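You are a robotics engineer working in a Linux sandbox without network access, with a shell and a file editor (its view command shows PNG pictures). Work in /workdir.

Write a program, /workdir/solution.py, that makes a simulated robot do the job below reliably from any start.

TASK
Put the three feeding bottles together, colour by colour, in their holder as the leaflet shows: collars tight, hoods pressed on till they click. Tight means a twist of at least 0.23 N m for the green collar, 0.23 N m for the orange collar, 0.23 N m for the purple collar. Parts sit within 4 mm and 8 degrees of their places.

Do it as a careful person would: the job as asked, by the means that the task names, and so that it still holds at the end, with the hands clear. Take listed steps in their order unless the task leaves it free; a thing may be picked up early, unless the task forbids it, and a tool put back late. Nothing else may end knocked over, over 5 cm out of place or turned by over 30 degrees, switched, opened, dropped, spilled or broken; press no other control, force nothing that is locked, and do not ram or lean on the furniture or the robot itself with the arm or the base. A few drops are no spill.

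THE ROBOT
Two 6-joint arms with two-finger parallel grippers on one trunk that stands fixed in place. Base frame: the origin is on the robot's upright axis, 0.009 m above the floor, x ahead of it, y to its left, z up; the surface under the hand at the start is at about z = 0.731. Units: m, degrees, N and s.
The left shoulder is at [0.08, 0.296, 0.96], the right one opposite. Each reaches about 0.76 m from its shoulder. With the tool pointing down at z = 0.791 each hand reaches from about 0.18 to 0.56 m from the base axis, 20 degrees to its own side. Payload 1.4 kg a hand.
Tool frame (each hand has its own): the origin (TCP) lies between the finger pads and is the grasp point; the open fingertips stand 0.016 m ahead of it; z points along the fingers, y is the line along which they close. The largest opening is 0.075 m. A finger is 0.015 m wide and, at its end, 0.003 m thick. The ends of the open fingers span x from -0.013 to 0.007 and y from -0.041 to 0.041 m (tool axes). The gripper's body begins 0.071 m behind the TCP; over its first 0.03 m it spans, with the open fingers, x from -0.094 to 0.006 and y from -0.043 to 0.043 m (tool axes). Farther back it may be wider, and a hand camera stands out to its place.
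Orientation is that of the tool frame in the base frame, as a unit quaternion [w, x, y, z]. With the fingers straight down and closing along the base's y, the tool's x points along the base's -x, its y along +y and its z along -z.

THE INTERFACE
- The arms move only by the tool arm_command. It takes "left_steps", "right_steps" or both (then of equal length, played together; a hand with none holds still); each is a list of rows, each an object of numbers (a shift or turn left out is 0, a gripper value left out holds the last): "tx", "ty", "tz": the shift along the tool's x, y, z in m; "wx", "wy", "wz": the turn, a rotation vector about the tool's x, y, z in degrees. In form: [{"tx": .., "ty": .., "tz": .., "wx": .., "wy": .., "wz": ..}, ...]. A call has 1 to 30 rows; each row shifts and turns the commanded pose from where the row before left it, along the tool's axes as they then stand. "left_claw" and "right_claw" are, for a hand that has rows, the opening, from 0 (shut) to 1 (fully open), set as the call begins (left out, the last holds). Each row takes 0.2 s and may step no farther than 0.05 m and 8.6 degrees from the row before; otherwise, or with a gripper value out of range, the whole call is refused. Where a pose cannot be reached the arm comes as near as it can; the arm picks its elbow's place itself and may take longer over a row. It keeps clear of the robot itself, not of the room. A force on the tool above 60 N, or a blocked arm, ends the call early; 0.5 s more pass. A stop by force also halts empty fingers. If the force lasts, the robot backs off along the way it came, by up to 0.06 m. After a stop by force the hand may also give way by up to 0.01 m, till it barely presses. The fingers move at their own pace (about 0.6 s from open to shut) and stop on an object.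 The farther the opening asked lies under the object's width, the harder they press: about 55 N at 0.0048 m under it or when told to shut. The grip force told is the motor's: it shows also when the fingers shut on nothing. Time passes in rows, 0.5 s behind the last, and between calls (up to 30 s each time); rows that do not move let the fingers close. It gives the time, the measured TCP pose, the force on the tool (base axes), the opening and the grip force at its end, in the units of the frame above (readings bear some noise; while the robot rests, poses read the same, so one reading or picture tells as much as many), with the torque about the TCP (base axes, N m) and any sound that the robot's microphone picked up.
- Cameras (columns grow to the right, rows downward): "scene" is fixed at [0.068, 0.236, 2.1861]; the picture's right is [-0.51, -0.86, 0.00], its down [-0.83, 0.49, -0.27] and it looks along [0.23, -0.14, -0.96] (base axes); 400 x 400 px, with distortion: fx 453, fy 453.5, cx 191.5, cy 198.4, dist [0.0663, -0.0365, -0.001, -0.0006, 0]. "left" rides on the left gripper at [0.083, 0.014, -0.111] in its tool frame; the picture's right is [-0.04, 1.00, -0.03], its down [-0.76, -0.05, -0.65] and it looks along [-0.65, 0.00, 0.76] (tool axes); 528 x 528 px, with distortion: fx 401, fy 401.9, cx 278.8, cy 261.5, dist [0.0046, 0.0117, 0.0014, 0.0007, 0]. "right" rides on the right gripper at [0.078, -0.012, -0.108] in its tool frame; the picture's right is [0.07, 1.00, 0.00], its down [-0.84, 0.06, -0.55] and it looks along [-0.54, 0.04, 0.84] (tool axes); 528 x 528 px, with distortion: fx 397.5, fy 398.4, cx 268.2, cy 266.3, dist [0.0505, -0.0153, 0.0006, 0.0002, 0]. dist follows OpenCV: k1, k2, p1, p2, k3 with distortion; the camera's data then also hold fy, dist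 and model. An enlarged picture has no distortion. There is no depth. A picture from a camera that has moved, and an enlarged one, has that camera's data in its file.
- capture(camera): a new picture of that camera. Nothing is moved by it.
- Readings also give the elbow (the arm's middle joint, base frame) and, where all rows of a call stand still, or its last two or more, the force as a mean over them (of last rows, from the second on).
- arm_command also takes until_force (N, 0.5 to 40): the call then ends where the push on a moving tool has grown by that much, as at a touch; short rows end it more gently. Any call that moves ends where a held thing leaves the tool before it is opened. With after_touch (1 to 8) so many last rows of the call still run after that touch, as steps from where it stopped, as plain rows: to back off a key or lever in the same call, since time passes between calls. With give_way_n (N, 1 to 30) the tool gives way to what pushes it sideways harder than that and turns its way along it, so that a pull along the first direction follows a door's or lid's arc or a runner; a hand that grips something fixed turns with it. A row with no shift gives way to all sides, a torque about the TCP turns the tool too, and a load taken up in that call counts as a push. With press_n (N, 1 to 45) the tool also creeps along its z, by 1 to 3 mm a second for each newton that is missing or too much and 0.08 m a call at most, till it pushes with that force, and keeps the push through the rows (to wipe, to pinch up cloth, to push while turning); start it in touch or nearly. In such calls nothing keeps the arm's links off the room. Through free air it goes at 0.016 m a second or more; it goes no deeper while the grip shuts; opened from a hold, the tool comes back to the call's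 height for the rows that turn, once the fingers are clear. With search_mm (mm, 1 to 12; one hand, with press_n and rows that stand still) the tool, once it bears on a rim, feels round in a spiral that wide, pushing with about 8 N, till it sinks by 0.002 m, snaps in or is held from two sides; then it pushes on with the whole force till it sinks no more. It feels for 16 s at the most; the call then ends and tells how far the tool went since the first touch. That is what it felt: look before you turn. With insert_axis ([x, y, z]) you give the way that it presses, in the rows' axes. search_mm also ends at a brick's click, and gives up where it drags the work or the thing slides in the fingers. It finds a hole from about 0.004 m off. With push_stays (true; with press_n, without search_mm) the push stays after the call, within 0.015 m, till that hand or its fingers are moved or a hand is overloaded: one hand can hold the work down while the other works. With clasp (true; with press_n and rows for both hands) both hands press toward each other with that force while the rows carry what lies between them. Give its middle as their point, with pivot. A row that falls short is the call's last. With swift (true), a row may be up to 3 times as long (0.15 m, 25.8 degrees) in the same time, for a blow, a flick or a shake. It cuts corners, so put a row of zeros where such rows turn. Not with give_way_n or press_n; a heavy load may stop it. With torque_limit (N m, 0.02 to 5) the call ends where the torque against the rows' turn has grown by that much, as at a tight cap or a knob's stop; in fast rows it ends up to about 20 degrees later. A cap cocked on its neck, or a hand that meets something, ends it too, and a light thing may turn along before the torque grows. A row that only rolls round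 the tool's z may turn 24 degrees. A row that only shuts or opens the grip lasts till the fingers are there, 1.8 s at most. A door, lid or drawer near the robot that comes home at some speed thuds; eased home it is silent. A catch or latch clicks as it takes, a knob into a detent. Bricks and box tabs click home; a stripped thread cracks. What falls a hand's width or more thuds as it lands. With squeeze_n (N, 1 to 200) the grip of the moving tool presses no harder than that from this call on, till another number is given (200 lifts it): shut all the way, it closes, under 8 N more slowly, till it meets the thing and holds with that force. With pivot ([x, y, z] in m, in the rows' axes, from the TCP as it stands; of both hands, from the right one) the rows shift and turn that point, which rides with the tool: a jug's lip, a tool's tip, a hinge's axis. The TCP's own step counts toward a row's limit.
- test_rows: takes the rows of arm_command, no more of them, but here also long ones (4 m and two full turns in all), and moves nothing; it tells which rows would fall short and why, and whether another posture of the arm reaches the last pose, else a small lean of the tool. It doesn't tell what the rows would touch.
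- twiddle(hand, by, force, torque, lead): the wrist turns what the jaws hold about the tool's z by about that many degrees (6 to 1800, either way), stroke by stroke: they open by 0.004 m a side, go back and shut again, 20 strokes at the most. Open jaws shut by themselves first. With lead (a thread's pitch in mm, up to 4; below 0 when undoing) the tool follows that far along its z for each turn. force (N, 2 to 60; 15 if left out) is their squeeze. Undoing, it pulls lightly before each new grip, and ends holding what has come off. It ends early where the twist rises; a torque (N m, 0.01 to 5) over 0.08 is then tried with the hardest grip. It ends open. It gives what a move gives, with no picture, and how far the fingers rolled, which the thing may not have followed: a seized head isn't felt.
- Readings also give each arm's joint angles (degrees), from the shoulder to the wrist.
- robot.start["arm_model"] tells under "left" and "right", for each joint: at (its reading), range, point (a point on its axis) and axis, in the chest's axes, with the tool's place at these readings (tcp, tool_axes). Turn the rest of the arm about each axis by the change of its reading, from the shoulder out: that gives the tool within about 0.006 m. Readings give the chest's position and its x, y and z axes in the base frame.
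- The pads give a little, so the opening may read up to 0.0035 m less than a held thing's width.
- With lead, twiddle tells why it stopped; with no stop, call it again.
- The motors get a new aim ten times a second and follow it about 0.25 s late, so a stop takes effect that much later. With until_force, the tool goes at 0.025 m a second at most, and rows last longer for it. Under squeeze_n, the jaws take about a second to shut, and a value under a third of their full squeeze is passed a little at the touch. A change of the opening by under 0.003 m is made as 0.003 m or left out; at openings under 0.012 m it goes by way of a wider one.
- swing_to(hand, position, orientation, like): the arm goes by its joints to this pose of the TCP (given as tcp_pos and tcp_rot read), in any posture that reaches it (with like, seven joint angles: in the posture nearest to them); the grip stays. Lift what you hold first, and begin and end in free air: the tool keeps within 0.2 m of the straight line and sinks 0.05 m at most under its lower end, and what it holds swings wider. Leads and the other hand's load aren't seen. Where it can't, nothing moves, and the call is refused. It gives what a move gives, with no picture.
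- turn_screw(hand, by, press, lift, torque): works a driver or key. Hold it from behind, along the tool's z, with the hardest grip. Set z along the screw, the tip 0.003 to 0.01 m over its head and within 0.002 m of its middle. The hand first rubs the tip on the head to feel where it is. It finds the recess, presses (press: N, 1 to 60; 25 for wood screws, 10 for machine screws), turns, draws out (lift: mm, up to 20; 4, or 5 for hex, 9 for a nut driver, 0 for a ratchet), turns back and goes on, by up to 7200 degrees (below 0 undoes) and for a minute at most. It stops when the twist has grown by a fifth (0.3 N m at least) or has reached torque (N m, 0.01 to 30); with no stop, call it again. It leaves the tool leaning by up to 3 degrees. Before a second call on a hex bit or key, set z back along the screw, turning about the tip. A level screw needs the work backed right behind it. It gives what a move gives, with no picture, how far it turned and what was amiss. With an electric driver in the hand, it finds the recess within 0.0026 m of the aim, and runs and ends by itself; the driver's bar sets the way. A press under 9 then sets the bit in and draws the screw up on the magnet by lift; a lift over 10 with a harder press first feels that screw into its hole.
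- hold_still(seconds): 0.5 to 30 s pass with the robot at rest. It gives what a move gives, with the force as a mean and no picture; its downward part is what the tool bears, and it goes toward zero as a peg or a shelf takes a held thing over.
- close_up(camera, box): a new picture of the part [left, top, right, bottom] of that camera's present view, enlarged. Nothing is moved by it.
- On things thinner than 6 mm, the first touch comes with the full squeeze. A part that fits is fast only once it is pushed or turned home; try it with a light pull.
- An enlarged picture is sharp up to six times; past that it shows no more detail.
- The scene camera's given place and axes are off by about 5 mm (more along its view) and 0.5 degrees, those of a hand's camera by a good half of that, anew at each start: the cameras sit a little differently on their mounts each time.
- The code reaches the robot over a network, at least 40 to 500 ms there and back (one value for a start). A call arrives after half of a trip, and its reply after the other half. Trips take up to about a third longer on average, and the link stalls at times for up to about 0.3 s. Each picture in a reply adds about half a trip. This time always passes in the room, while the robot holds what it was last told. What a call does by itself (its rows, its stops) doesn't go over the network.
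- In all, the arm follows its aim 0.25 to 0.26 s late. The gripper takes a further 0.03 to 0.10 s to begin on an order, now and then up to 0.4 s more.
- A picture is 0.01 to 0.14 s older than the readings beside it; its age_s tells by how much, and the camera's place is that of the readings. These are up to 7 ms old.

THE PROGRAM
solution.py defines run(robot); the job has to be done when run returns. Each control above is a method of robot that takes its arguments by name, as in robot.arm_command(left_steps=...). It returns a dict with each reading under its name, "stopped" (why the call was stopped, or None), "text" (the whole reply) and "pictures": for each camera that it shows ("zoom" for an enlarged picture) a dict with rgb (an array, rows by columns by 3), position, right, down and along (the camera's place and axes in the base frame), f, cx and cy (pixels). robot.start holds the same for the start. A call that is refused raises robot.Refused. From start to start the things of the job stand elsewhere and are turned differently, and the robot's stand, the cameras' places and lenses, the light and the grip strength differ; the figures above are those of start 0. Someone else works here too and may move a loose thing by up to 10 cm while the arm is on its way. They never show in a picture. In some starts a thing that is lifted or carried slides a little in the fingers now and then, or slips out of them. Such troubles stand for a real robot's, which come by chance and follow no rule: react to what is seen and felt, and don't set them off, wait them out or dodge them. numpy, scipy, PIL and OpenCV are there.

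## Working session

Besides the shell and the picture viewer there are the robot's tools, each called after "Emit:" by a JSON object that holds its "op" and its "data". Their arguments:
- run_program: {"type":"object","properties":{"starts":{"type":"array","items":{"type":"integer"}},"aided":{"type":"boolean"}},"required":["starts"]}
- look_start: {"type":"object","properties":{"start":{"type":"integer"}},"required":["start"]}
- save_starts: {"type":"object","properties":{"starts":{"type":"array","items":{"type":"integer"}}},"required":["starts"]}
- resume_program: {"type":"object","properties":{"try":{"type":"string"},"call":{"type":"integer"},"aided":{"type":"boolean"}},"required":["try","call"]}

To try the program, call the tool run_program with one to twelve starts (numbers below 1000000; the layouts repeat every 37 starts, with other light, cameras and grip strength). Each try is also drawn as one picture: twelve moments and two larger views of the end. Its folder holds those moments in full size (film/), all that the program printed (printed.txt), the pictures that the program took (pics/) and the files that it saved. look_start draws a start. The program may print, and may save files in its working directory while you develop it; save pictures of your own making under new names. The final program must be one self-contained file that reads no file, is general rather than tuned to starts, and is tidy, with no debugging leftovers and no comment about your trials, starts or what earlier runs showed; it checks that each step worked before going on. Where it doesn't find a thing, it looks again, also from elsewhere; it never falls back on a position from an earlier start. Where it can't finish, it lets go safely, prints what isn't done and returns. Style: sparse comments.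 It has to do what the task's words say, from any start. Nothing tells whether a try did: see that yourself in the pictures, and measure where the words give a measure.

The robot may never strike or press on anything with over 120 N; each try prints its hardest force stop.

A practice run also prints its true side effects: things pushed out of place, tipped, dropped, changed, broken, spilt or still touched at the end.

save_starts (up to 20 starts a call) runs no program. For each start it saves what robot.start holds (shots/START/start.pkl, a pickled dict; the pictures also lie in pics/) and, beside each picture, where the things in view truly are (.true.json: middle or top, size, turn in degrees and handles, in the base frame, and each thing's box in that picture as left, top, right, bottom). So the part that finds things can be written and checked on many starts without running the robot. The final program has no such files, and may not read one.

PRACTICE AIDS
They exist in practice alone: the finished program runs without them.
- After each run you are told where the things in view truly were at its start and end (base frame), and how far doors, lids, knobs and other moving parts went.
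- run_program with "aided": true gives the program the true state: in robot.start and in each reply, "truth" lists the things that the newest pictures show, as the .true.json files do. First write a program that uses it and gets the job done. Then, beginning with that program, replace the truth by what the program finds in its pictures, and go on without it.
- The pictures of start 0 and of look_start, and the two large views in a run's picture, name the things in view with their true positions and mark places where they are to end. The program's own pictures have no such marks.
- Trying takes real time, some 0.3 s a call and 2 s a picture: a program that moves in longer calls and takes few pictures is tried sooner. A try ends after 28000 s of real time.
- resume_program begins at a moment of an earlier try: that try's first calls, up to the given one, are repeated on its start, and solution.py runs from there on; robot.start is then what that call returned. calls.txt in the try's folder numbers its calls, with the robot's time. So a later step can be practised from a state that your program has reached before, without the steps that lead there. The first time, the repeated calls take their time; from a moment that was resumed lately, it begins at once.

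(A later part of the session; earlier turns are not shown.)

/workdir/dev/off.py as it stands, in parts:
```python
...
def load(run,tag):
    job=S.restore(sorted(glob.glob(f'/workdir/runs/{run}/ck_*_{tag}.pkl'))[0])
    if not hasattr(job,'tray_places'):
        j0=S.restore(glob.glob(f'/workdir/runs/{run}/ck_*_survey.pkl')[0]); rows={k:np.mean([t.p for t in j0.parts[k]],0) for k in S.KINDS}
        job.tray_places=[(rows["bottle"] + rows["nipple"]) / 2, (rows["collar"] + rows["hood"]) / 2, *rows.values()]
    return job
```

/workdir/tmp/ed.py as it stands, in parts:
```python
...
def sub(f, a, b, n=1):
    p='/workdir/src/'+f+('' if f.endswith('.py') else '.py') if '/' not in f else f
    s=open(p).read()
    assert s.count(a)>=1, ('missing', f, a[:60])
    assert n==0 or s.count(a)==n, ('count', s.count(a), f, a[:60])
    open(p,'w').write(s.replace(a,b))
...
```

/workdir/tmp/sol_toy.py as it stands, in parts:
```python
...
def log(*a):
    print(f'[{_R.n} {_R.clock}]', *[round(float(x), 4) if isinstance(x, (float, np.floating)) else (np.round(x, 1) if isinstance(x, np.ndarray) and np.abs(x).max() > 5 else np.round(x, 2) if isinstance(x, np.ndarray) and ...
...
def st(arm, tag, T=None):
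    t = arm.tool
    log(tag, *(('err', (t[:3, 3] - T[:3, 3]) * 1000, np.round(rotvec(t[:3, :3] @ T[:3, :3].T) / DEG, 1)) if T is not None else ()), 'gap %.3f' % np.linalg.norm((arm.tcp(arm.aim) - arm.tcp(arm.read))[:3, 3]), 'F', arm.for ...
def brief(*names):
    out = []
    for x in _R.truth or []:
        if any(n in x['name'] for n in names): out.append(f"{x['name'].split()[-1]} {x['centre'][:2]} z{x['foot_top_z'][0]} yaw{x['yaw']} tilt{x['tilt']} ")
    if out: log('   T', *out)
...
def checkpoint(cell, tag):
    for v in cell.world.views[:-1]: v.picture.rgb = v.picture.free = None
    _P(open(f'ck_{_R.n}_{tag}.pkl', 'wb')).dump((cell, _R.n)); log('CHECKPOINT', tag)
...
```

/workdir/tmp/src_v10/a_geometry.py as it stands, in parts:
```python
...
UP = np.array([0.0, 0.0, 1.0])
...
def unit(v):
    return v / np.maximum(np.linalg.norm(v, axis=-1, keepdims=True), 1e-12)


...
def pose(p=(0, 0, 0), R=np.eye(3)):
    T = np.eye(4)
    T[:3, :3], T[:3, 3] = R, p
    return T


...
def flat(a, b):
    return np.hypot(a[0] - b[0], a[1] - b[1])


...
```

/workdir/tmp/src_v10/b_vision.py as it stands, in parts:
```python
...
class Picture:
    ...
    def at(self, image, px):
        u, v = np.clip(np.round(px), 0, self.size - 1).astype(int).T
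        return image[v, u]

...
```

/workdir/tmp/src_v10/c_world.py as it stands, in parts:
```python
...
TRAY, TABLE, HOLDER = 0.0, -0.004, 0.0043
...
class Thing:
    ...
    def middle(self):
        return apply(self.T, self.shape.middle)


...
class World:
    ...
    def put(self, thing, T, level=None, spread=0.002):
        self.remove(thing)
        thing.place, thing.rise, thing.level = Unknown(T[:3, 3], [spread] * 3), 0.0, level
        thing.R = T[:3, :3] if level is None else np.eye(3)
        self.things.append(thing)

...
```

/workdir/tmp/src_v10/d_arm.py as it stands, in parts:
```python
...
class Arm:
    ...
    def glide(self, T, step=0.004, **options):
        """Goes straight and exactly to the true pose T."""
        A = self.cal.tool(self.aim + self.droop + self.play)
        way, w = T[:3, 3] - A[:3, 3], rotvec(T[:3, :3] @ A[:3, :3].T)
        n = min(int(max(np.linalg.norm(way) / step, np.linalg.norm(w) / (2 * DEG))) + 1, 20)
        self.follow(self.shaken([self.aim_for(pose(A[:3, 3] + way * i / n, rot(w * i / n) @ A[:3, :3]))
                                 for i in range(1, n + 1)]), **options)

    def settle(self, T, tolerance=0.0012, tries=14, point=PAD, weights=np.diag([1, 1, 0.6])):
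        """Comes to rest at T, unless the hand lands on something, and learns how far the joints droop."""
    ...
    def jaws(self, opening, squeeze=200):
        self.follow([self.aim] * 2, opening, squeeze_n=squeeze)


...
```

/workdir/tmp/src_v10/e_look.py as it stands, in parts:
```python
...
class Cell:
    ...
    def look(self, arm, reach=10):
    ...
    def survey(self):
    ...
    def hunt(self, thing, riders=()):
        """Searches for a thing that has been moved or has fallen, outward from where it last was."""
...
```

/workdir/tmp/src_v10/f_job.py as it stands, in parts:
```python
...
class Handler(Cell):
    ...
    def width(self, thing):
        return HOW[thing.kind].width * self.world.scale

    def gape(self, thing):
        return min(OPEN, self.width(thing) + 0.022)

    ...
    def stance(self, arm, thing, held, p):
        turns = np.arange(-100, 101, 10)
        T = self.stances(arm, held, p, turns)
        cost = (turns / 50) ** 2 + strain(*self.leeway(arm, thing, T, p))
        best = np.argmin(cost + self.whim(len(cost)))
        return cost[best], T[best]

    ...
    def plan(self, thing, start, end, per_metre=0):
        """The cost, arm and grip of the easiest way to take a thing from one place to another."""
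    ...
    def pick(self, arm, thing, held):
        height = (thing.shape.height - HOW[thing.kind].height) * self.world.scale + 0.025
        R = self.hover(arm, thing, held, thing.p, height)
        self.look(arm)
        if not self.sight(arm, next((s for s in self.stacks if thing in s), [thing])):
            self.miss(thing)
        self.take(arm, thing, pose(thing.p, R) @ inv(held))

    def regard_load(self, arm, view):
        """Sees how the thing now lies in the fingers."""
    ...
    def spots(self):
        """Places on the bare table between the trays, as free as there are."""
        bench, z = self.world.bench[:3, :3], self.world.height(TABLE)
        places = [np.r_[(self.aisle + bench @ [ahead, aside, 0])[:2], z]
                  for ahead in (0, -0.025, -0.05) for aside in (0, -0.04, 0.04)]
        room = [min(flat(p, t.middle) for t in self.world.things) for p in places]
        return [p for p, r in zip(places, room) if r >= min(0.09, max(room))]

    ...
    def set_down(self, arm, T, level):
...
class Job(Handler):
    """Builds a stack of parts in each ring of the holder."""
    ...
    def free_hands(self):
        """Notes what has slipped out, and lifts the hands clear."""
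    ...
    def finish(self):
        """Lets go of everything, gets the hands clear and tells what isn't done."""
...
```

```bash
cd /workdir && cat > tmp/rimgap.py <<'E'
import json,numpy as np,pickle,glob
seen={}
for f in sorted(glob.glob('/workdir/runs/*/calls.pkl')):
    s=int(f.split('start')[1].split('/')[0])
    if s in seen: continue
    try: st,n0,calls=pickle.load(open(f,'rb'))
    except Exception: continue
    if n0: continue
    T={}
    for r in [st]+[c[2] for c in calls[:110] if isinstance(c[2],dict)]:
        for x in r.get('truth') or []:
            k=x['name']
            if 'tray' in k: k+=str(x['centre'][1]>-0.0)+str(round(x['centre'][1],1))
            T.setdefault(k,x)
    col=[x for k,x in T.items() if 'collar' in k]; trays=[x for k,x in T.items() if 'tray' in k]
    if len(col)<3 or not trays: continue
    seen[s]=1
    m=np.mean([x['centre'][:2] for x in col],0)
    t=min(trays,key=lambda t:np.linalg.norm(m-t['centre'][:2])); a=np.radians(t['yaw']); R=np.array([[np.cos(a),np.sin(a)],[-np.sin(a),np.cos(a)]])
    P=np.array([R@(np.array(x['centre'][:2])-t['centre'][:2]) for x in col]); H=np.array([R@(np.array(x['centre'][:2])-t['centre'][:2]) for k,x in T.items() if 'hood' in k])
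    gap=np.array(t['size'][:2])/2-np.abs(P)-col[0]['size'][0]/2
    d=min(np.linalg.norm(P[i]-P[j]) for i in range(3) for j in range(i))-col[0]['size'][0]
    print(s,s%37,t['size'],'edge gap',(gap.min(0)*1000).round(),'between',round(d*1000),'P',(P*1000).round().tolist(), (H.mean(0)*1000).round())
E
python3 tmp/rimgap.py | sort -k2,2n
```

```text
0 0 [0.268, 0.33, 0.013] edge gap [44. 68.] between 14 P [[-66.0, -68.0], [56.0, -42.0], [3.0, -73.0], [0.0, 0.0]] [-21.  57.]
1 1 [0.256, 0.334, 0.012] edge gap [ 4. 58.] between 17 P [[-98.0, -65.0], [56.0, -83.0], [-13.0, -76.0], [0.0, 0.0]] [ 1. 60.]
297 1 [0.256, 0.334, 0.012] edge gap [ 5. 59.] between 17 P [[-97.0, -64.0], [57.0, -82.0], [-12.0, -76.0], [0.0, 0.0]] [ 2. 61.]
2 2 [0.289, 0.318, 0.013] edge gap [26. 70.] between 24 P [[-92.0, -50.0], [66.0, -62.0], [-14.0, -55.0], [0.0, 0.0]] [-1. 61.]
3 3 [0.273, 0.328, 0.013] edge gap [24. 57.] between 22 P [[6.0, -61.0], [77.0, -80.0], [-86.0, -81.0], [0.0, 0.0]] [-9. 61.]
300 4 [0.267, 0.338, 0.013] edge gap [20. 56.] between 37 P [[-0.0, -81.0], [88.0, -61.0], [-87.0, -88.0], [0.0, 0.0]] [-2. 66.]
4 4 [0.267, 0.338, 0.013] edge gap [20. 56.] between 37 P [[-0.0, -81.0], [88.0, -61.0], [-87.0, -88.0], [0.0, 0.0]] [-2. 66.]
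5 5 [0.263, 0.321, 0.012] edge gap [11. 77.] between 13 P [[-1.0, -44.0], [-96.0, -59.0], [60.0, -38.0], [0.0, 0.0]] [-1. 53.]
302 6 [0.276, 0.305, 0.014] edge gap [11. 71.] between 20 P [[-101.0, -43.0], [-31.0, -53.0], [61.0, -56.0], [0.0, 0.0]] [-3. 49.]
6 6 [0.276, 0.305, 0.014] edge gap [11. 71.] between 20 P [[-101.0, -43.0], [-31.0, -53.0], [61.0, -56.0], [0.0, 0.0]] [-3. 49.]
7 7 [0.253, 0.301, 0.014] edge gap [35. 60.] between 10 P [[50.0, -66.0], [-19.0, -38.0], [-68.0, -67.0], [0.0, 0.0]] [ 2. 44.]
8 8 [0.292, 0.313, 0.014] edge gap [24. 47.] between 16 P [[-29.0, -55.0], [97.0, -75.0], [-87.0, -85.0], [0.0, 0.0]] [ 2. 57.]
120 9 [0.266, 0.306, 0.013] edge gap [41. 65.] between 19 P [[-0.0, -47.0], [-69.0, -56.0], [62.0, -65.0], [0.0, 0.0]] [-17.  63.]
9 9 [0.266, 0.306, 0.013] edge gap [41. 65.] between 19 P [[-0.0, -47.0], [-69.0, -56.0], [62.0, -65.0], [0.0, 0.0]] [-17.  63.]
10 10 [0.267, 0.322, 0.013] edge gap [32. 49.] between 13 P [[2.0, -52.0], [-60.0, -73.0], [75.0, -85.0], [0.0, 0.0]] [ 5. 65.]
11 11 [0.266, 0.33, 0.014] edge gap [11. 71.] between 23 P [[90.0, -70.0], [-98.0, -60.0], [19.0, -70.0], [0.0, 0.0]] [-9. 56.]
12 12 [0.262, 0.31, 0.013] edge gap [10. 50.] between 34 P [[-6.0, -79.0], [73.0, -45.0], [-95.0, -52.0], [0.0, 0.0]] [-0. 57.]
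123 12 [0.262, 0.31, 0.013] edge gap [10. 50.] between 34 P [[-6.0, -79.0], [73.0, -45.0], [-95.0, -52.0], [0.0, 0.0]] [-0. 57.]
13 13 [0.283, 0.336, 0.014] edge gap [18. 80.] between 26 P [[68.0, -47.0], [-98.0, -63.0], [-22.0, -57.0], [0.0, 0.0]] [-11.  59.]
383 13 [0.283, 0.336, 0.014] edge gap [18. 80.] between 25 P [[68.0, -47.0], [-98.0, -63.0], [-22.0, -58.0], [0.0, 0.0]] [-10.  58.]
14 14 [0.28, 0.298, 0.014] edge gap [25. 59.] between 34 P [[-79.0, -41.0], [4.0, -64.0], [89.0, -61.0], [0.0, 0.0]] [-21.  68.]
310 14 [0.28, 0.298, 0.014] edge gap [25. 59.] between 34 P [[-79.0, -41.0], [4.0, -64.0], [89.0, -61.0], [0.0, 0.0]] [-21.  68.]
126 15 [0.264, 0.315, 0.013] edge gap [21. 61.] between 23 P [[-0.0, -52.0], [-64.0, -74.0], [89.0, -74.0], [0.0, 0.0]] [-3. 58.]
15 15 [0.264, 0.315, 0.013] edge gap [21. 61.] between 23 P [[-0.0, -52.0], [-64.0, -74.0], [89.0, -74.0], [0.0, 0.0]] [-3. 58.]
311 15 [0.264, 0.315, 0.013] edge gap [21. 61.] between 23 P [[-0.0, -52.0], [-64.0, -74.0], [89.0, -74.0], [0.0, 0.0]] [-3. 58.]
16 16 [0.271, 0.342, 0.013] edge gap [10. 63.] between 22 P [[-101.0, -84.0], [81.0, -67.0], [9.0, -71.0], [0.0, 0.0]] [-13.  53.]
312 16 [0.271, 0.342, 0.013] edge gap [10. 63.] between 22 P [[-101.0, -84.0], [81.0, -67.0], [9.0, -71.0], [0.0, 0.0]] [-13.  53.]
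17 17 [0.262, 0.302, 0.013] edge gap [12. 52.] between 18 P [[46.0, -51.0], [-13.0, -76.0], [-96.0, -34.0], [0.0, 0.0]] [-7. 39.]
239 17 [0.262, 0.302, 0.013] edge gap [12. 53.] between 19 P [[46.0, -51.0], [-14.0, -75.0], [-96.0, -33.0], [0.0, 0.0]] [-7. 39.]
18 18 [0.274, 0.298, 0.014] edge gap [50. 53.] between 12 P [[-62.0, -71.0], [60.0, -57.0], [-2.0, -47.0], [0.0, 0.0]] [-10.  71.]
240 18 [0.274, 0.298, 0.014] edge gap [50. 53.] between 12 P [[-62.0, -71.0], [60.0, -57.0], [-2.0, -47.0], [0.0, 0.0]] [-10.  71.]
130 19 [0.264, 0.335, 0.013] edge gap [37. 55.] between 14 P [[-68.0, -86.0], [4.0, -74.0], [69.0, -63.0], [0.0, 0.0]] [-3. 55.]
19 19 [0.264, 0.335, 0.013] edge gap [37. 55.] between 14 P [[-68.0, -86.0], [4.0, -74.0], [69.0, -63.0], [0.0, 0.0]] [-3. 55.]
315 19 [0.264, 0.335, 0.013] edge gap [37. 55.] between 14 P [[-68.0, -86.0], [4.0, -74.0], [69.0, -63.0], [0.0, 0.0]] [-3. 55.]
389 19 [0.264, 0.335, 0.013] edge gap [37. 55.] between 14 P [[-68.0, -86.0], [4.0, -74.0], [69.0, -63.0], [0.0, 0.0]] [-3. 55.]
426 19 [0.264, 0.335, 0.013] edge gap [37. 55.] between 14 P [[-68.0, -86.0], [4.0, -74.0], [69.0, -63.0], [0.0, 0.0]] [-3. 55.]
131 20 [0.276, 0.345, 0.012] edge gap [34. 64.] between 23 P [[12.0, -85.0], [-80.0, -74.0], [78.0, -58.0], [0.0, 0.0]] [-5. 56.]
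20 20 [0.276, 0.345, 0.012] edge gap [34. 64.] between 23 P [[12.0, -85.0], [-80.0, -74.0], [78.0, -58.0], [0.0, 0.0]] [-5. 56.]
21 21 [0.285, 0.337, 0.012] edge gap [24. 82.] between 26 P [[96.0, -64.0], [-14.0, -56.0], [-85.0, -51.0], [0.0, 0.0]] [-23.  57.]
23 23 [0.289, 0.336, 0.013] edge gap [28. 72.] between 20 P [[57.0, -72.0], [-93.0, -46.0], [-26.0, -55.0], [0.0, 0.0]] [-24.  61.]
247 25 [0.257, 0.303, 0.014] edge gap [30. 48.] between 14 P [[-67.0, -60.0], [74.0, -80.0], [-5.0, -58.0], [0.0, 0.0]] [-18.  42.]
25 25 [0.257, 0.303, 0.014] edge gap [30. 48.] between 14 P [[-67.0, -60.0], [74.0, -80.0], [-5.0, -58.0], [0.0, 0.0]] [-18.  42.]
323 27 [0.25, 0.296, 0.012] edge gap [12. 72.] between 32 P [[6.0, -45.0], [-90.0, -37.0], [84.0, -53.0], [0.0, 0.0]] [ 1. 61.]
28 28 [0.29, 0.329, 0.013] edge gap [16. 78.] between 39 P [[-16.0, -49.0], [-104.0, -48.0], [84.0, -62.0], [0.0, 0.0]] [-11.  48.]
324 28 [0.29, 0.329, 0.013] edge gap [17. 78.] between 38 P [[-16.0, -49.0], [-104.0, -48.0], [84.0, -62.0], [0.0, 0.0]] [-11.  48.]
253 31 [0.265, 0.341, 0.013] edge gap [18. 68.] between 20 P [[87.0, -69.0], [-30.0, -50.0], [-91.0, -79.0], [0.0, 0.0]] [-16.  59.]
31 31 [0.265, 0.341, 0.013] edge gap [18. 68.] between 20 P [[87.0, -69.0], [-30.0, -50.0], [-91.0, -79.0], [0.0, 0.0]] [-16.  59.]
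181 33 [0.274, 0.332, 0.012] edge gap [26. 58.] between 21 P [[85.0, -73.0], [-21.0, -74.0], [-88.0, -85.0], [0.0, 0.0]] [-1. 67.]
329 33 [0.274, 0.332, 0.012] edge gap [26. 58.] between 21 P [[85.0, -73.0], [-21.0, -74.0], [-88.0, -85.0], [0.0, 0.0]] [-1. 67.]
330 34 [0.254, 0.332, 0.014] edge gap [23. 59.] between 28 P [[7.0, -82.0], [80.0, -62.0], [-74.0, -83.0], [0.0, 0.0]] [-5. 66.]
34 34 [0.254, 0.332, 0.014] edge gap [24. 59.] between 27 P [[7.0, -82.0], [79.0, -62.0], [-75.0, -83.0], [0.0, 0.0]] [-5. 66.]
257 35 [0.266, 0.311, 0.012] edge gap [25. 54.] between 21 P [[-84.0, -48.0], [2.0, -75.0], [71.0, -78.0], [0.0, 0.0]] [-11.  48.]
35 35 [0.266, 0.311, 0.012] edge gap [25. 54.] between 21 P [[-84.0, -48.0], [2.0, -75.0], [71.0, -78.0], [0.0, 0.0]] [-11.  48.]
184 36 [0.275, 0.332, 0.014] edge gap [26. 76.] between 20 P [[-81.0, -64.0], [-10.0, -52.0], [85.0, -58.0], [0.0, 0.0]] [-6. 54.]
36 36 [0.275, 0.332, 0.014] edge gap [26. 76.] between 20 P [[-81.0, -64.0], [-10.0, -52.0], [85.0, -58.0], [0.0, 0.0]] [-6. 54.]Traceback (most recent call last):
  File "/workdir/tmp/rimgap.py", line 4, in <module>
    s=int(f.split('start')[1].split('/')[0])
          ~~~~~~~~~~~~~~~~^^^
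IndexError: list index out of range
```

```bash
cd /workdir && python3 dev/cling.py runs/04[4-9]_* runs/05[0-5]_* 2>&1 | tail -70
```

```text
/044_start0 878 right purple hood 9.9 46.4 54.7 0.766
/044_start1 410 right silicone nipple 4.0 50.4 57.7 0.872
/044_start1 695 right silicone nipple 3.6 51.2 58.1 0.86
/044_start1 720 right green collar 3.6 51.2 58.0 0.862
044_start15 754 right green hood 9.4 45.0 54.2 0.767
044_start17 370 right silicone nipple 9.4 43.7 50.0 0.866
044_start23 147 left bottle holder 5.8 36.8 30.2 0.855
044_start23 545 right purple feeding bottle 5.7 46.9 52.6 0.861
044_start23 552 right silicone nipple 5.8 47.6 53.6 0.86
044_start23 558 right silicone nipple 5.8 46.5 53.2 0.861
044_start23 565 right silicone nipple 5.8 47.1 52.7 0.86
044_start23 572 right silicone nipple 5.8 47.6 52.7 0.859
044_start23 579 right silicone nipple 5.8 46.2 52.5 0.861
044_start23 585 right silicone nipple 5.0 47.6 52.8 0.861
044_start23 591 right silicone nipple 5.4 47.6 53.0 0.861
044_start28 625 right orange hood 6.1 46.7 7.1 0.799
044_start31 94 left green feeding bottle 5.8 35.7 30.3 0.843
044_start34 1156 left orange hood 4.1 47.1 59.6 0.851
044_start35 534 right silicone nipple 4.5 45.9 50.6 0.858
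044_start35 549 right silicone nipple 4.1 45.5 50.8 0.854
044_start35 581 right silicone nipple 4.1 45.5 51.0 0.857
044_start35 608 right silicone nipple 4.1 46.7 50.8 0.855
044_start35 623 right silicone nipple 4.0 46.9 50.4 0.861
044_start35 632 right silicone nipple 4.0 45.6 50.7 0.862
044_start35 701 right silicone nipple 3.6 46.6 50.8 0.856
044_start35 722 right purple collar 4.1 45.8 50.6 0.852
044_start35 731 right silicone nipple 4.0 46.2 51.1 0.85
044_start35 739 right silicone nipple 5.1 47.0 50.8 0.85
044_start35 746 right silicone nipple 3.6 46.7 51.8 0.853
046_start13 199 left orange feeding bottle 10.0 38.9 17.6 0.854
/046_start4 722 right green hood 16.6 48.8 55.9 0.889
/046_start6 615 right silicone nipple 4.2 50.6 51.2 0.863
/046_start6 621 right silicone nipple 4.2 50.4 51.2 0.864
49_start123 259 left silicone nipple 6.3 22.0 9.1 0.883
49_start126 816 right silicone nipple 10.0 40.7 54.2 0.852
49_start131 651 left purple collar 4.5 47.6 52.5 0.853
49_start131 725 left silicone nipple 3.6 47.8 52.8 0.85
49_start181 753 right silicone nipple 7.6 40.2 58.0 0.864
49_start181 848 right purple collar 8.2 13.9 57.6 0.871
49_start181 924 right silicone nipple 5.1 37.9 58.5 0.863
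49_start257 547 right silicone nipple 4.0 46.5 50.9 0.856
49_start257 673 right purple collar 4.5 46.7 50.9 0.851
49_start257 680 right silicone nipple 4.5 45.6 51.2 0.851
49_start257 701 right silicone nipple 5.4 46.2 51.3 0.851
49_start257 709 right silicone nipple 3.6 46.2 51.2 0.856
51_start300 377 right green feeding bottle 5.1 49.6 55.9 0.962
51_start302 424 right silicone nipple 4.0 50.2 50.6 0.874
51_start315 256 right silicone nipple 14.3 20.7 9.3 0.896
51_start315 381 right silicone nipple 6.7 21.1 8.3 0.894
51_start315 473 right silicone nipple 4.5 21.8 7.1 0.892
51_start315 684 left silicone nipple 14.9 23.1 5.5 0.778
51_start315 911 right silicone nipple 3.6 51.0 54.2 0.872
51_start329 631 right silicone nipple 4.5 45.4 58.1 0.847
53_start389 262 right silicone nipple 13.6 20.5 7.5 0.897
54_start389 367 right silicone nipple 8.5 21.5 5.3 0.893
54_start389 469 right silicone nipple 5.7 21.1 6.7 0.894
55_start315 507 right silicone nipple 4.2 51.3 53.5 0.866
55_start315 515 right silicone nipple 3.6 51.0 54.2 0.865
55_start315 610 right silicone nipple 3.6 51.3 53.7 0.866
55_start315 712 right silicone nipple 3.6 51.3 54.2 0.869
55_start315 830 right silicone nipple 3.6 51.7 53.7 0.862
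55_start315 843 right silicone nipple 3.6 51.3 54.1 0.865
55_start389 680 right silicone nipple 5.4 48.6 53.5 0.873
55_start426 487 right green collar 3.6 50.5 53.5 0.863
55_start426 503 right green collar 3.6 51.2 54.1 0.865
55_start426 545 right green collar 3.6 50.0 54.1 0.862
55_start426 575 right silicone nipple 4.5 51.5 53.6 0.863
55_start426 591 right green collar 4.2 51.5 54.1 0.869
55_start426 797 right silicone nipple 3.6 50.3 53.8 0.862
Counter({'col': 1911, 'bot': 185, 'nip': 184})
```

```bash
cd /workdir/tmp && cat ed.py && python3 - <<'E'
from ed import sub
sub('f_job','''        was = thing.p
        arm.glide(pose(UP * 0.009) @ T, 0.006, opening=self.gape(thing))
''','''        was, squat = thing.p, thing.kind == "collar" and thing.R[2, 2] == 1
        arm.glide(pose(UP * (OVER_RIM if squat else 0.009)) @ T, 0.006, opening=self.gape(thing))
''')
sub('f_job','''        if thing.kind == "collar" and thing.R[2, 2] == 1:
            # Nearly shut while still above the tray's rim, the fingers can't catch that as well.
            arm.settle(pose(UP * 0.009) @ T, 0.002, 4)
            arm.jaws(self.width(thing) + (0.003 if self.troubles else 0.007))
        arm.settle(T)
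''','''        arm.settle(self.straddle(arm, thing, T) if squat else T)
''')
sub('f_job','''    def take(self, arm, thing, T):
''','''    def straddle(self, arm, collar, T):
        """Nearly shuts the fingers above the tray's rim, so that they can't grip that too; gives the pose to grip at.

        After a failed attempt it first slides the collar toward the tray's middle."""
        arm.settle(pose(UP * OVER_RIM) @ T, tries=5)
        st(arm, 'straddle', T)  #DEV
        if self.troubles and collar.level == TRAY:
            shift = pose(0.008 * unit((self.tray_places[1] - collar.p) * [1, 1, 0]))
            T = shift @ T
            arm.jaws(0, 4)
            st(arm, 'pinched', T)  #DEV
            arm.glide(pose(UP * OVER_RIM) @ T, 0.002)
            self.world.put(collar, shift @ collar.T, TRAY)
        arm.jaws(self.width(collar) + 0.007, 4)
        st(arm, 'nearly shut', T)  #DEV
        return T

    def take(self, arm, thing, T):
''')
sub('f_job','''TIGHT = 0.23
''','''TIGHT = 0.23
OVER_RIM = 0.0135
''')
E
cd /workdir && grep -n "def unit" -A3 src/a_geometry.py
cat > tmp/xrim.py <<'E'
def experiment(robot):
    job = Job(robot)
    job.survey(); checkpoint(job, 'survey')
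    mid = job.tray_places[1]
    cols = sorted(job.parts['collar'], key=lambda c: -flat(c.p, mid))
    for c in cols:
        job.troubles = 0
        for attempt in range(3):
            try:
                cost, arm, held = job.plan(c, c.p, job.spots()[0])
                log('PICK', c, arm.name, attempt)
                job.pick(arm, c, held)
                job.regard_load(arm, job.look(arm)); brief('tray', c.colour + ' collar')
                cost, T = job.stance(arm, c, arm.load.T, c.p)
                job.set_down(arm, T, TRAY); job.look(arm); brief('tray', c.colour + ' collar')
                if job.troubles or c is not cols[0]: break
            except Trouble as t:
                print(t); log('TROUBLE', t); job.free_hands(); job.look(arm); brief('tray', c.colour + ' collar')
                if c not in job.world.things: job.hunt(c)
            job.troubles += 1
    job.finish()
E
./build.sh dev tmp/xrim.py
```

```text
import sys
def sub(f, a, b, n=1):
    p='/workdir/src/'+f+('' if f.endswith('.py') else '.py') if '/' not in f else f
    s=open(p).read()
    assert s.count(a)>=1, ('missing', f, a[:60])
    assert n==0 or s.count(a)==n, ('count', s.count(a), f, a[:60])
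    open(p,'w').write(s.replace(a,b))
def between(f, a, b, new):
    p='/workdir/src/'+f+('' if f.endswith('.py') else '.py') if '/' not in f else f
    s=open(p).read()
    assert s.count(a)==1, ('start', s.count(a), a)
    i=s.index(a); j=s.index(b,i+1) if b else len(s)
    open(p,'w').write(s[:i]+new+s[j:])
25:def unit(v):
26-    return v / np.maximum(np.linalg.norm(v, axis=-1, keepdims=True), 1e-12)
27-
28-
```

Emit:
{"op": "run_program", "data": {"starts": [461,445,449,482], "aided": true}}

```text
start 461: the program ran to its end; ended at 388 s after 200 calls; force stops 0; side effects: none; picture: runs/057_start461/film.png
truly, at the start (base frame, m): bottle holder middle [0.542, 0.084, 0.754], turned -76.0 degrees; green feeding bottle middle [0.502, 0.479, 0.791], turned -179.0 degrees; silicone nipple middle [0.337, 0.419, 0.763], turned 179.0 degrees; orange feeding bottle middle [0.559, 0.312, 0.791], turned -98.0 degrees; silicone nipple middle [0.345, 0.331, 0.763], turned 119.0 degrees; purple feeding bottle middle [0.447, 0.383, 0.791], turned 83.0 degrees; silicone nipple middle [0.398, 0.267, 0.763], turned 59.0 degrees; green collar middle [0.568, -0.302, 0.753], turned 66.0 degrees; green hood middle [0.628, -0.213, 0.765], turned -112.0 degrees; orange collar middle [0.525, -0.254, 0.753], turned 69.0 degrees; orange hood middle [0.67, -0.302, 0.765], turned 100.0 degrees; purple collar middle [0.538, -0.162, 0.753], turned -33.0 degrees; purple hood middle [0.609, -0.153, 0.765], turned -45.0 degrees; bottle tray middle [0.436, 0.361, 0.746], turned -76.0 degrees
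truly, at the end (base frame, m): bottle holder middle [0.542, 0.084, 0.754], turned -76.0 degrees; green feeding bottle middle [0.502, 0.479, 0.791], turned -179.0 degrees; silicone nipple middle [0.337, 0.419, 0.763], turned 179.0 degrees; orange feeding bottle middle [0.559, 0.312, 0.791], turned -98.0 degrees; silicone nipple middle [0.345, 0.331, 0.763], turned 119.0 degrees; purple feeding bottle middle [0.447, 0.383, 0.791], turned 83.0 degrees; silicone nipple middle [0.398, 0.267, 0.763], turned 59.0 degrees; green collar middle [0.567, -0.299, 0.753], turned 66.0 degrees; green hood middle [0.628, -0.21, 0.765], turned -112.0 degrees; orange collar middle [0.524, -0.249, 0.753], turned 68.0 degrees; orange hood middle [0.669, -0.3, 0.765], turned 100.0 degrees; purple collar middle [0.541, -0.167, 0.753], turned -30.0 degrees; purple hood middle [0.609, -0.15, 0.765], turned -45.0 degrees; bottle tray middle [0.436, 0.361, 0.746], turned -76.0 degrees
green: not done, its bottle isn't in the holder
orange: not done, its bottle isn't in the holder
purple: not done, its bottle isn't in the holder

start 445: the program ran to its end; ended at 345 s after 180 calls; force stops 0; side effects: none; picture: runs/057_start445/film.png
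truly, at the start (base frame, m): bottle holder middle [0.496, -0.2, 0.751], turned -110.0 degrees; green feeding bottle middle [0.664, 0.116, 0.792], turned -25.0 degrees; silicone nipple middle [0.482, 0.204, 0.761], turned 160.0 degrees; orange feeding bottle middle [0.554, 0.096, 0.792], turned 177.0 degrees; silicone nipple middle [0.477, 0.123, 0.761], turned -1.0 degrees; purple feeding bottle middle [0.623, 0.001, 0.792], turned 152.0 degrees; silicone nipple middle [0.428, 0.043, 0.761], turned -41.0 degrees; green collar middle [0.392, -0.362, 0.749], turned 75.0 degrees; green hood middle [0.44, -0.519, 0.763], turned 115.0 degrees; orange collar middle [0.291, -0.479, 0.749], turned 178.0 degrees; orange hood middle [0.4, -0.575, 0.763], turned -7.0 degrees; purple collar middle [0.335, -0.426, 0.749], turned 124.0 degrees; purple hood middle [0.48, -0.447, 0.763], turned -175.0 degrees; collar tray middle [0.391, -0.479, 0.741], turned -124.0 degrees; bottle tray middle [0.547, 0.098, 0.741], turned -105.0 degrees
truly, at the end (base frame, m): bottle holder middle [0.496, -0.2, 0.751], turned -110.0 degrees; green feeding bottle middle [0.664, 0.116, 0.792], turned -25.0 degrees; silicone nipple middle [0.482, 0.204, 0.761], turned 160.0 degrees; orange feeding bottle middle [0.554, 0.096, 0.792], turned 177.0 degrees; silicone nipple middle [0.477, 0.123, 0.761], turned -1.0 degrees; purple feeding bottle middle [0.623, 0.001, 0.792], turned 152.0 degrees; silicone nipple middle [0.428, 0.043, 0.761], turned -41.0 degrees; green collar middle [0.399, -0.367, 0.749], turned 75.0 degrees; green hood middle [0.443, -0.511, 0.763], turned 115.0 degrees; orange collar middle [0.295, -0.469, 0.749], turned 168.0 degrees; orange hood middle [0.403, -0.567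, 0.763], turned -8.0 degrees; purple collar middle [0.339, -0.416, 0.749], turned 132.0 degrees; purple hood middle [0.484, -0.439, 0.763], turned -175.0 degrees; collar tray middle [0.395, -0.469, 0.741], turned -125.0 degrees
green: not done, its bottle isn't in the holder
orange: not done, its bottle isn't in the holder
purple: not done, its bottle isn't in the holder

start 449: the program ran to its end; ended at 314 s after 175 calls; force stops 0; side effects: none; picture: runs/057_start449/film.png
truly, at the start (base frame, m): bottle holder middle [0.407, -0.147, 0.751], turned -103.0 degrees; green feeding bottle middle [0.502, 0.065, 0.789], turned -175.0 degrees; silicone nipple middle [0.385, 0.215, 0.761], turned 131.0 degrees; orange feeding bottle middle [0.571, 0.199, 0.789], turned 170.0 degrees; silicone nipple middle [0.382, 0.161, 0.761], turned -77.0 degrees; purple feeding bottle middle [0.458, 0.135, 0.789], turned 7.0 degrees; silicone nipple middle [0.361, 0.07, 0.761], turned 161.0 degrees; green collar middle [0.264, -0.418, 0.75], turned -32.0 degrees; green hood middle [0.36, -0.35, 0.763], turned -111.0 degrees; orange collar middle [0.267, -0.321, 0.75], turned -39.0 degrees; orange hood middle [0.339, -0.527, 0.763], turned -10.0 degrees; purple collar middle [0.258, -0.479, 0.75], turned -162.0 degrees; purple hood middle [0.378, -0.432, 0.763], turned 24.0 degrees; collar tray middle [0.307, -0.427, 0.743], turned -101.0 degrees; bottle tray middle [0.445, 0.151, 0.743], turned -103.0 degrees; bottle set leaflet middle [0.671, -0.217, 0.869], turned -105.0 degrees
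truly, at the end (base frame, m): bottle holder middle [0.407, -0.147, 0.751], turned -103.0 degrees; green feeding bottle middle [0.502, 0.065, 0.789], turned -175.0 degrees; silicone nipple middle [0.385, 0.215, 0.761], turned 131.0 degrees; orange feeding bottle middle [0.571, 0.199, 0.789], turned 170.0 degrees; silicone nipple middle [0.382, 0.161, 0.761], turned -77.0 degrees; purple feeding bottle middle [0.458, 0.135, 0.789], turned 7.0 degrees; silicone nipple middle [0.361, 0.07, 0.761], turned 161.0 degrees; green collar middle [0.261, -0.405, 0.75], turned -32.0 degrees; green hood middle [0.411, -0.356, 0.763], turned -113.0 degrees; orange collar middle [0.27, -0.315, 0.75], turned -44.0 degrees; orange hood middle [0.336, -0.516, 0.763], turned -11.0 degrees; purple collar middle [0.256, -0.468, 0.75], turned -162.0 degrees; purple hood middle [0.376, -0.422, 0.763], turned 23.0 degrees; collar tray middle [0.305, -0.414, 0.743], turned -102.0 degrees; bottle tray middle [0.445, 0.151, 0.743], turned -103.0 degrees
green: not done, its bottle isn't in the holder
orange: not done, its bottle isn't in the holder
purple: not done, its bottle isn't in the holder

start 482: the program ran to its end; ended at 351 s after 199 calls; force stops 0; side effects: none; picture: runs/057_start482/film.png
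truly, at the start (base frame, m): bottle holder middle [0.496, -0.2, 0.751], turned -110.0 degrees; green feeding bottle middle [0.664, 0.116, 0.792], turned -25.0 degrees; silicone nipple middle [0.482, 0.204, 0.761], turned 160.0 degrees; orange feeding bottle middle [0.554, 0.096, 0.792], turned 177.0 degrees; silicone nipple middle [0.477, 0.123, 0.761], turned -1.0 degrees; purple feeding bottle middle [0.623, 0.001, 0.792], turned 152.0 degrees; silicone nipple middle [0.428, 0.043, 0.761], turned -41.0 degrees; green collar middle [0.392, -0.362, 0.749], turned 75.0 degrees; green hood middle [0.44, -0.519, 0.763], turned 115.0 degrees; orange collar middle [0.291, -0.479, 0.749], turned 178.0 degrees; orange hood middle [0.4, -0.575, 0.763], turned -7.0 degrees; purple collar middle [0.335, -0.426, 0.749], turned 124.0 degrees; purple hood middle [0.48, -0.447, 0.763], turned -175.0 degrees; collar tray middle [0.391, -0.478, 0.741], turned -124.0 degrees; bottle tray middle [0.547, 0.098, 0.741], turned -105.0 degrees
truly, at the end (base frame, m): bottle holder middle [0.496, -0.2, 0.751], turned -110.0 degrees; green feeding bottle middle [0.664, 0.116, 0.792], turned -25.0 degrees; silicone nipple middle [0.482, 0.204, 0.761], turned 160.0 degrees; orange feeding bottle middle [0.554, 0.096, 0.792], turned 177.0 degrees; silicone nipple middle [0.477, 0.123, 0.761], turned -1.0 degrees; purple feeding bottle middle [0.623, 0.001, 0.792], turned 152.0 degrees; silicone nipple middle [0.428, 0.043, 0.761], turned -41.0 degrees; green collar middle [0.399, -0.363, 0.755], turned 56.0 degrees; green hood middle [0.44, -0.529, 0.763], turned 115.0 degrees; orange collar middle [0.291, -0.489, 0.749], turned 177.0 degrees; orange hood middle [0.4, -0.585, 0.763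], turned -7.0 degrees; purple collar middle [0.337, -0.435, 0.749], turned 124.0 degrees; purple hood middle [0.481, -0.457, 0.763], turned -175.0 degrees; collar tray middle [0.392, -0.487, 0.741], turned -125.0 degrees
the green collar isn't where it was
green: not done, its bottle isn't in the holder
orange: not done, its bottle isn't in the holder
purple: not done, its bottle isn't in the holder
```

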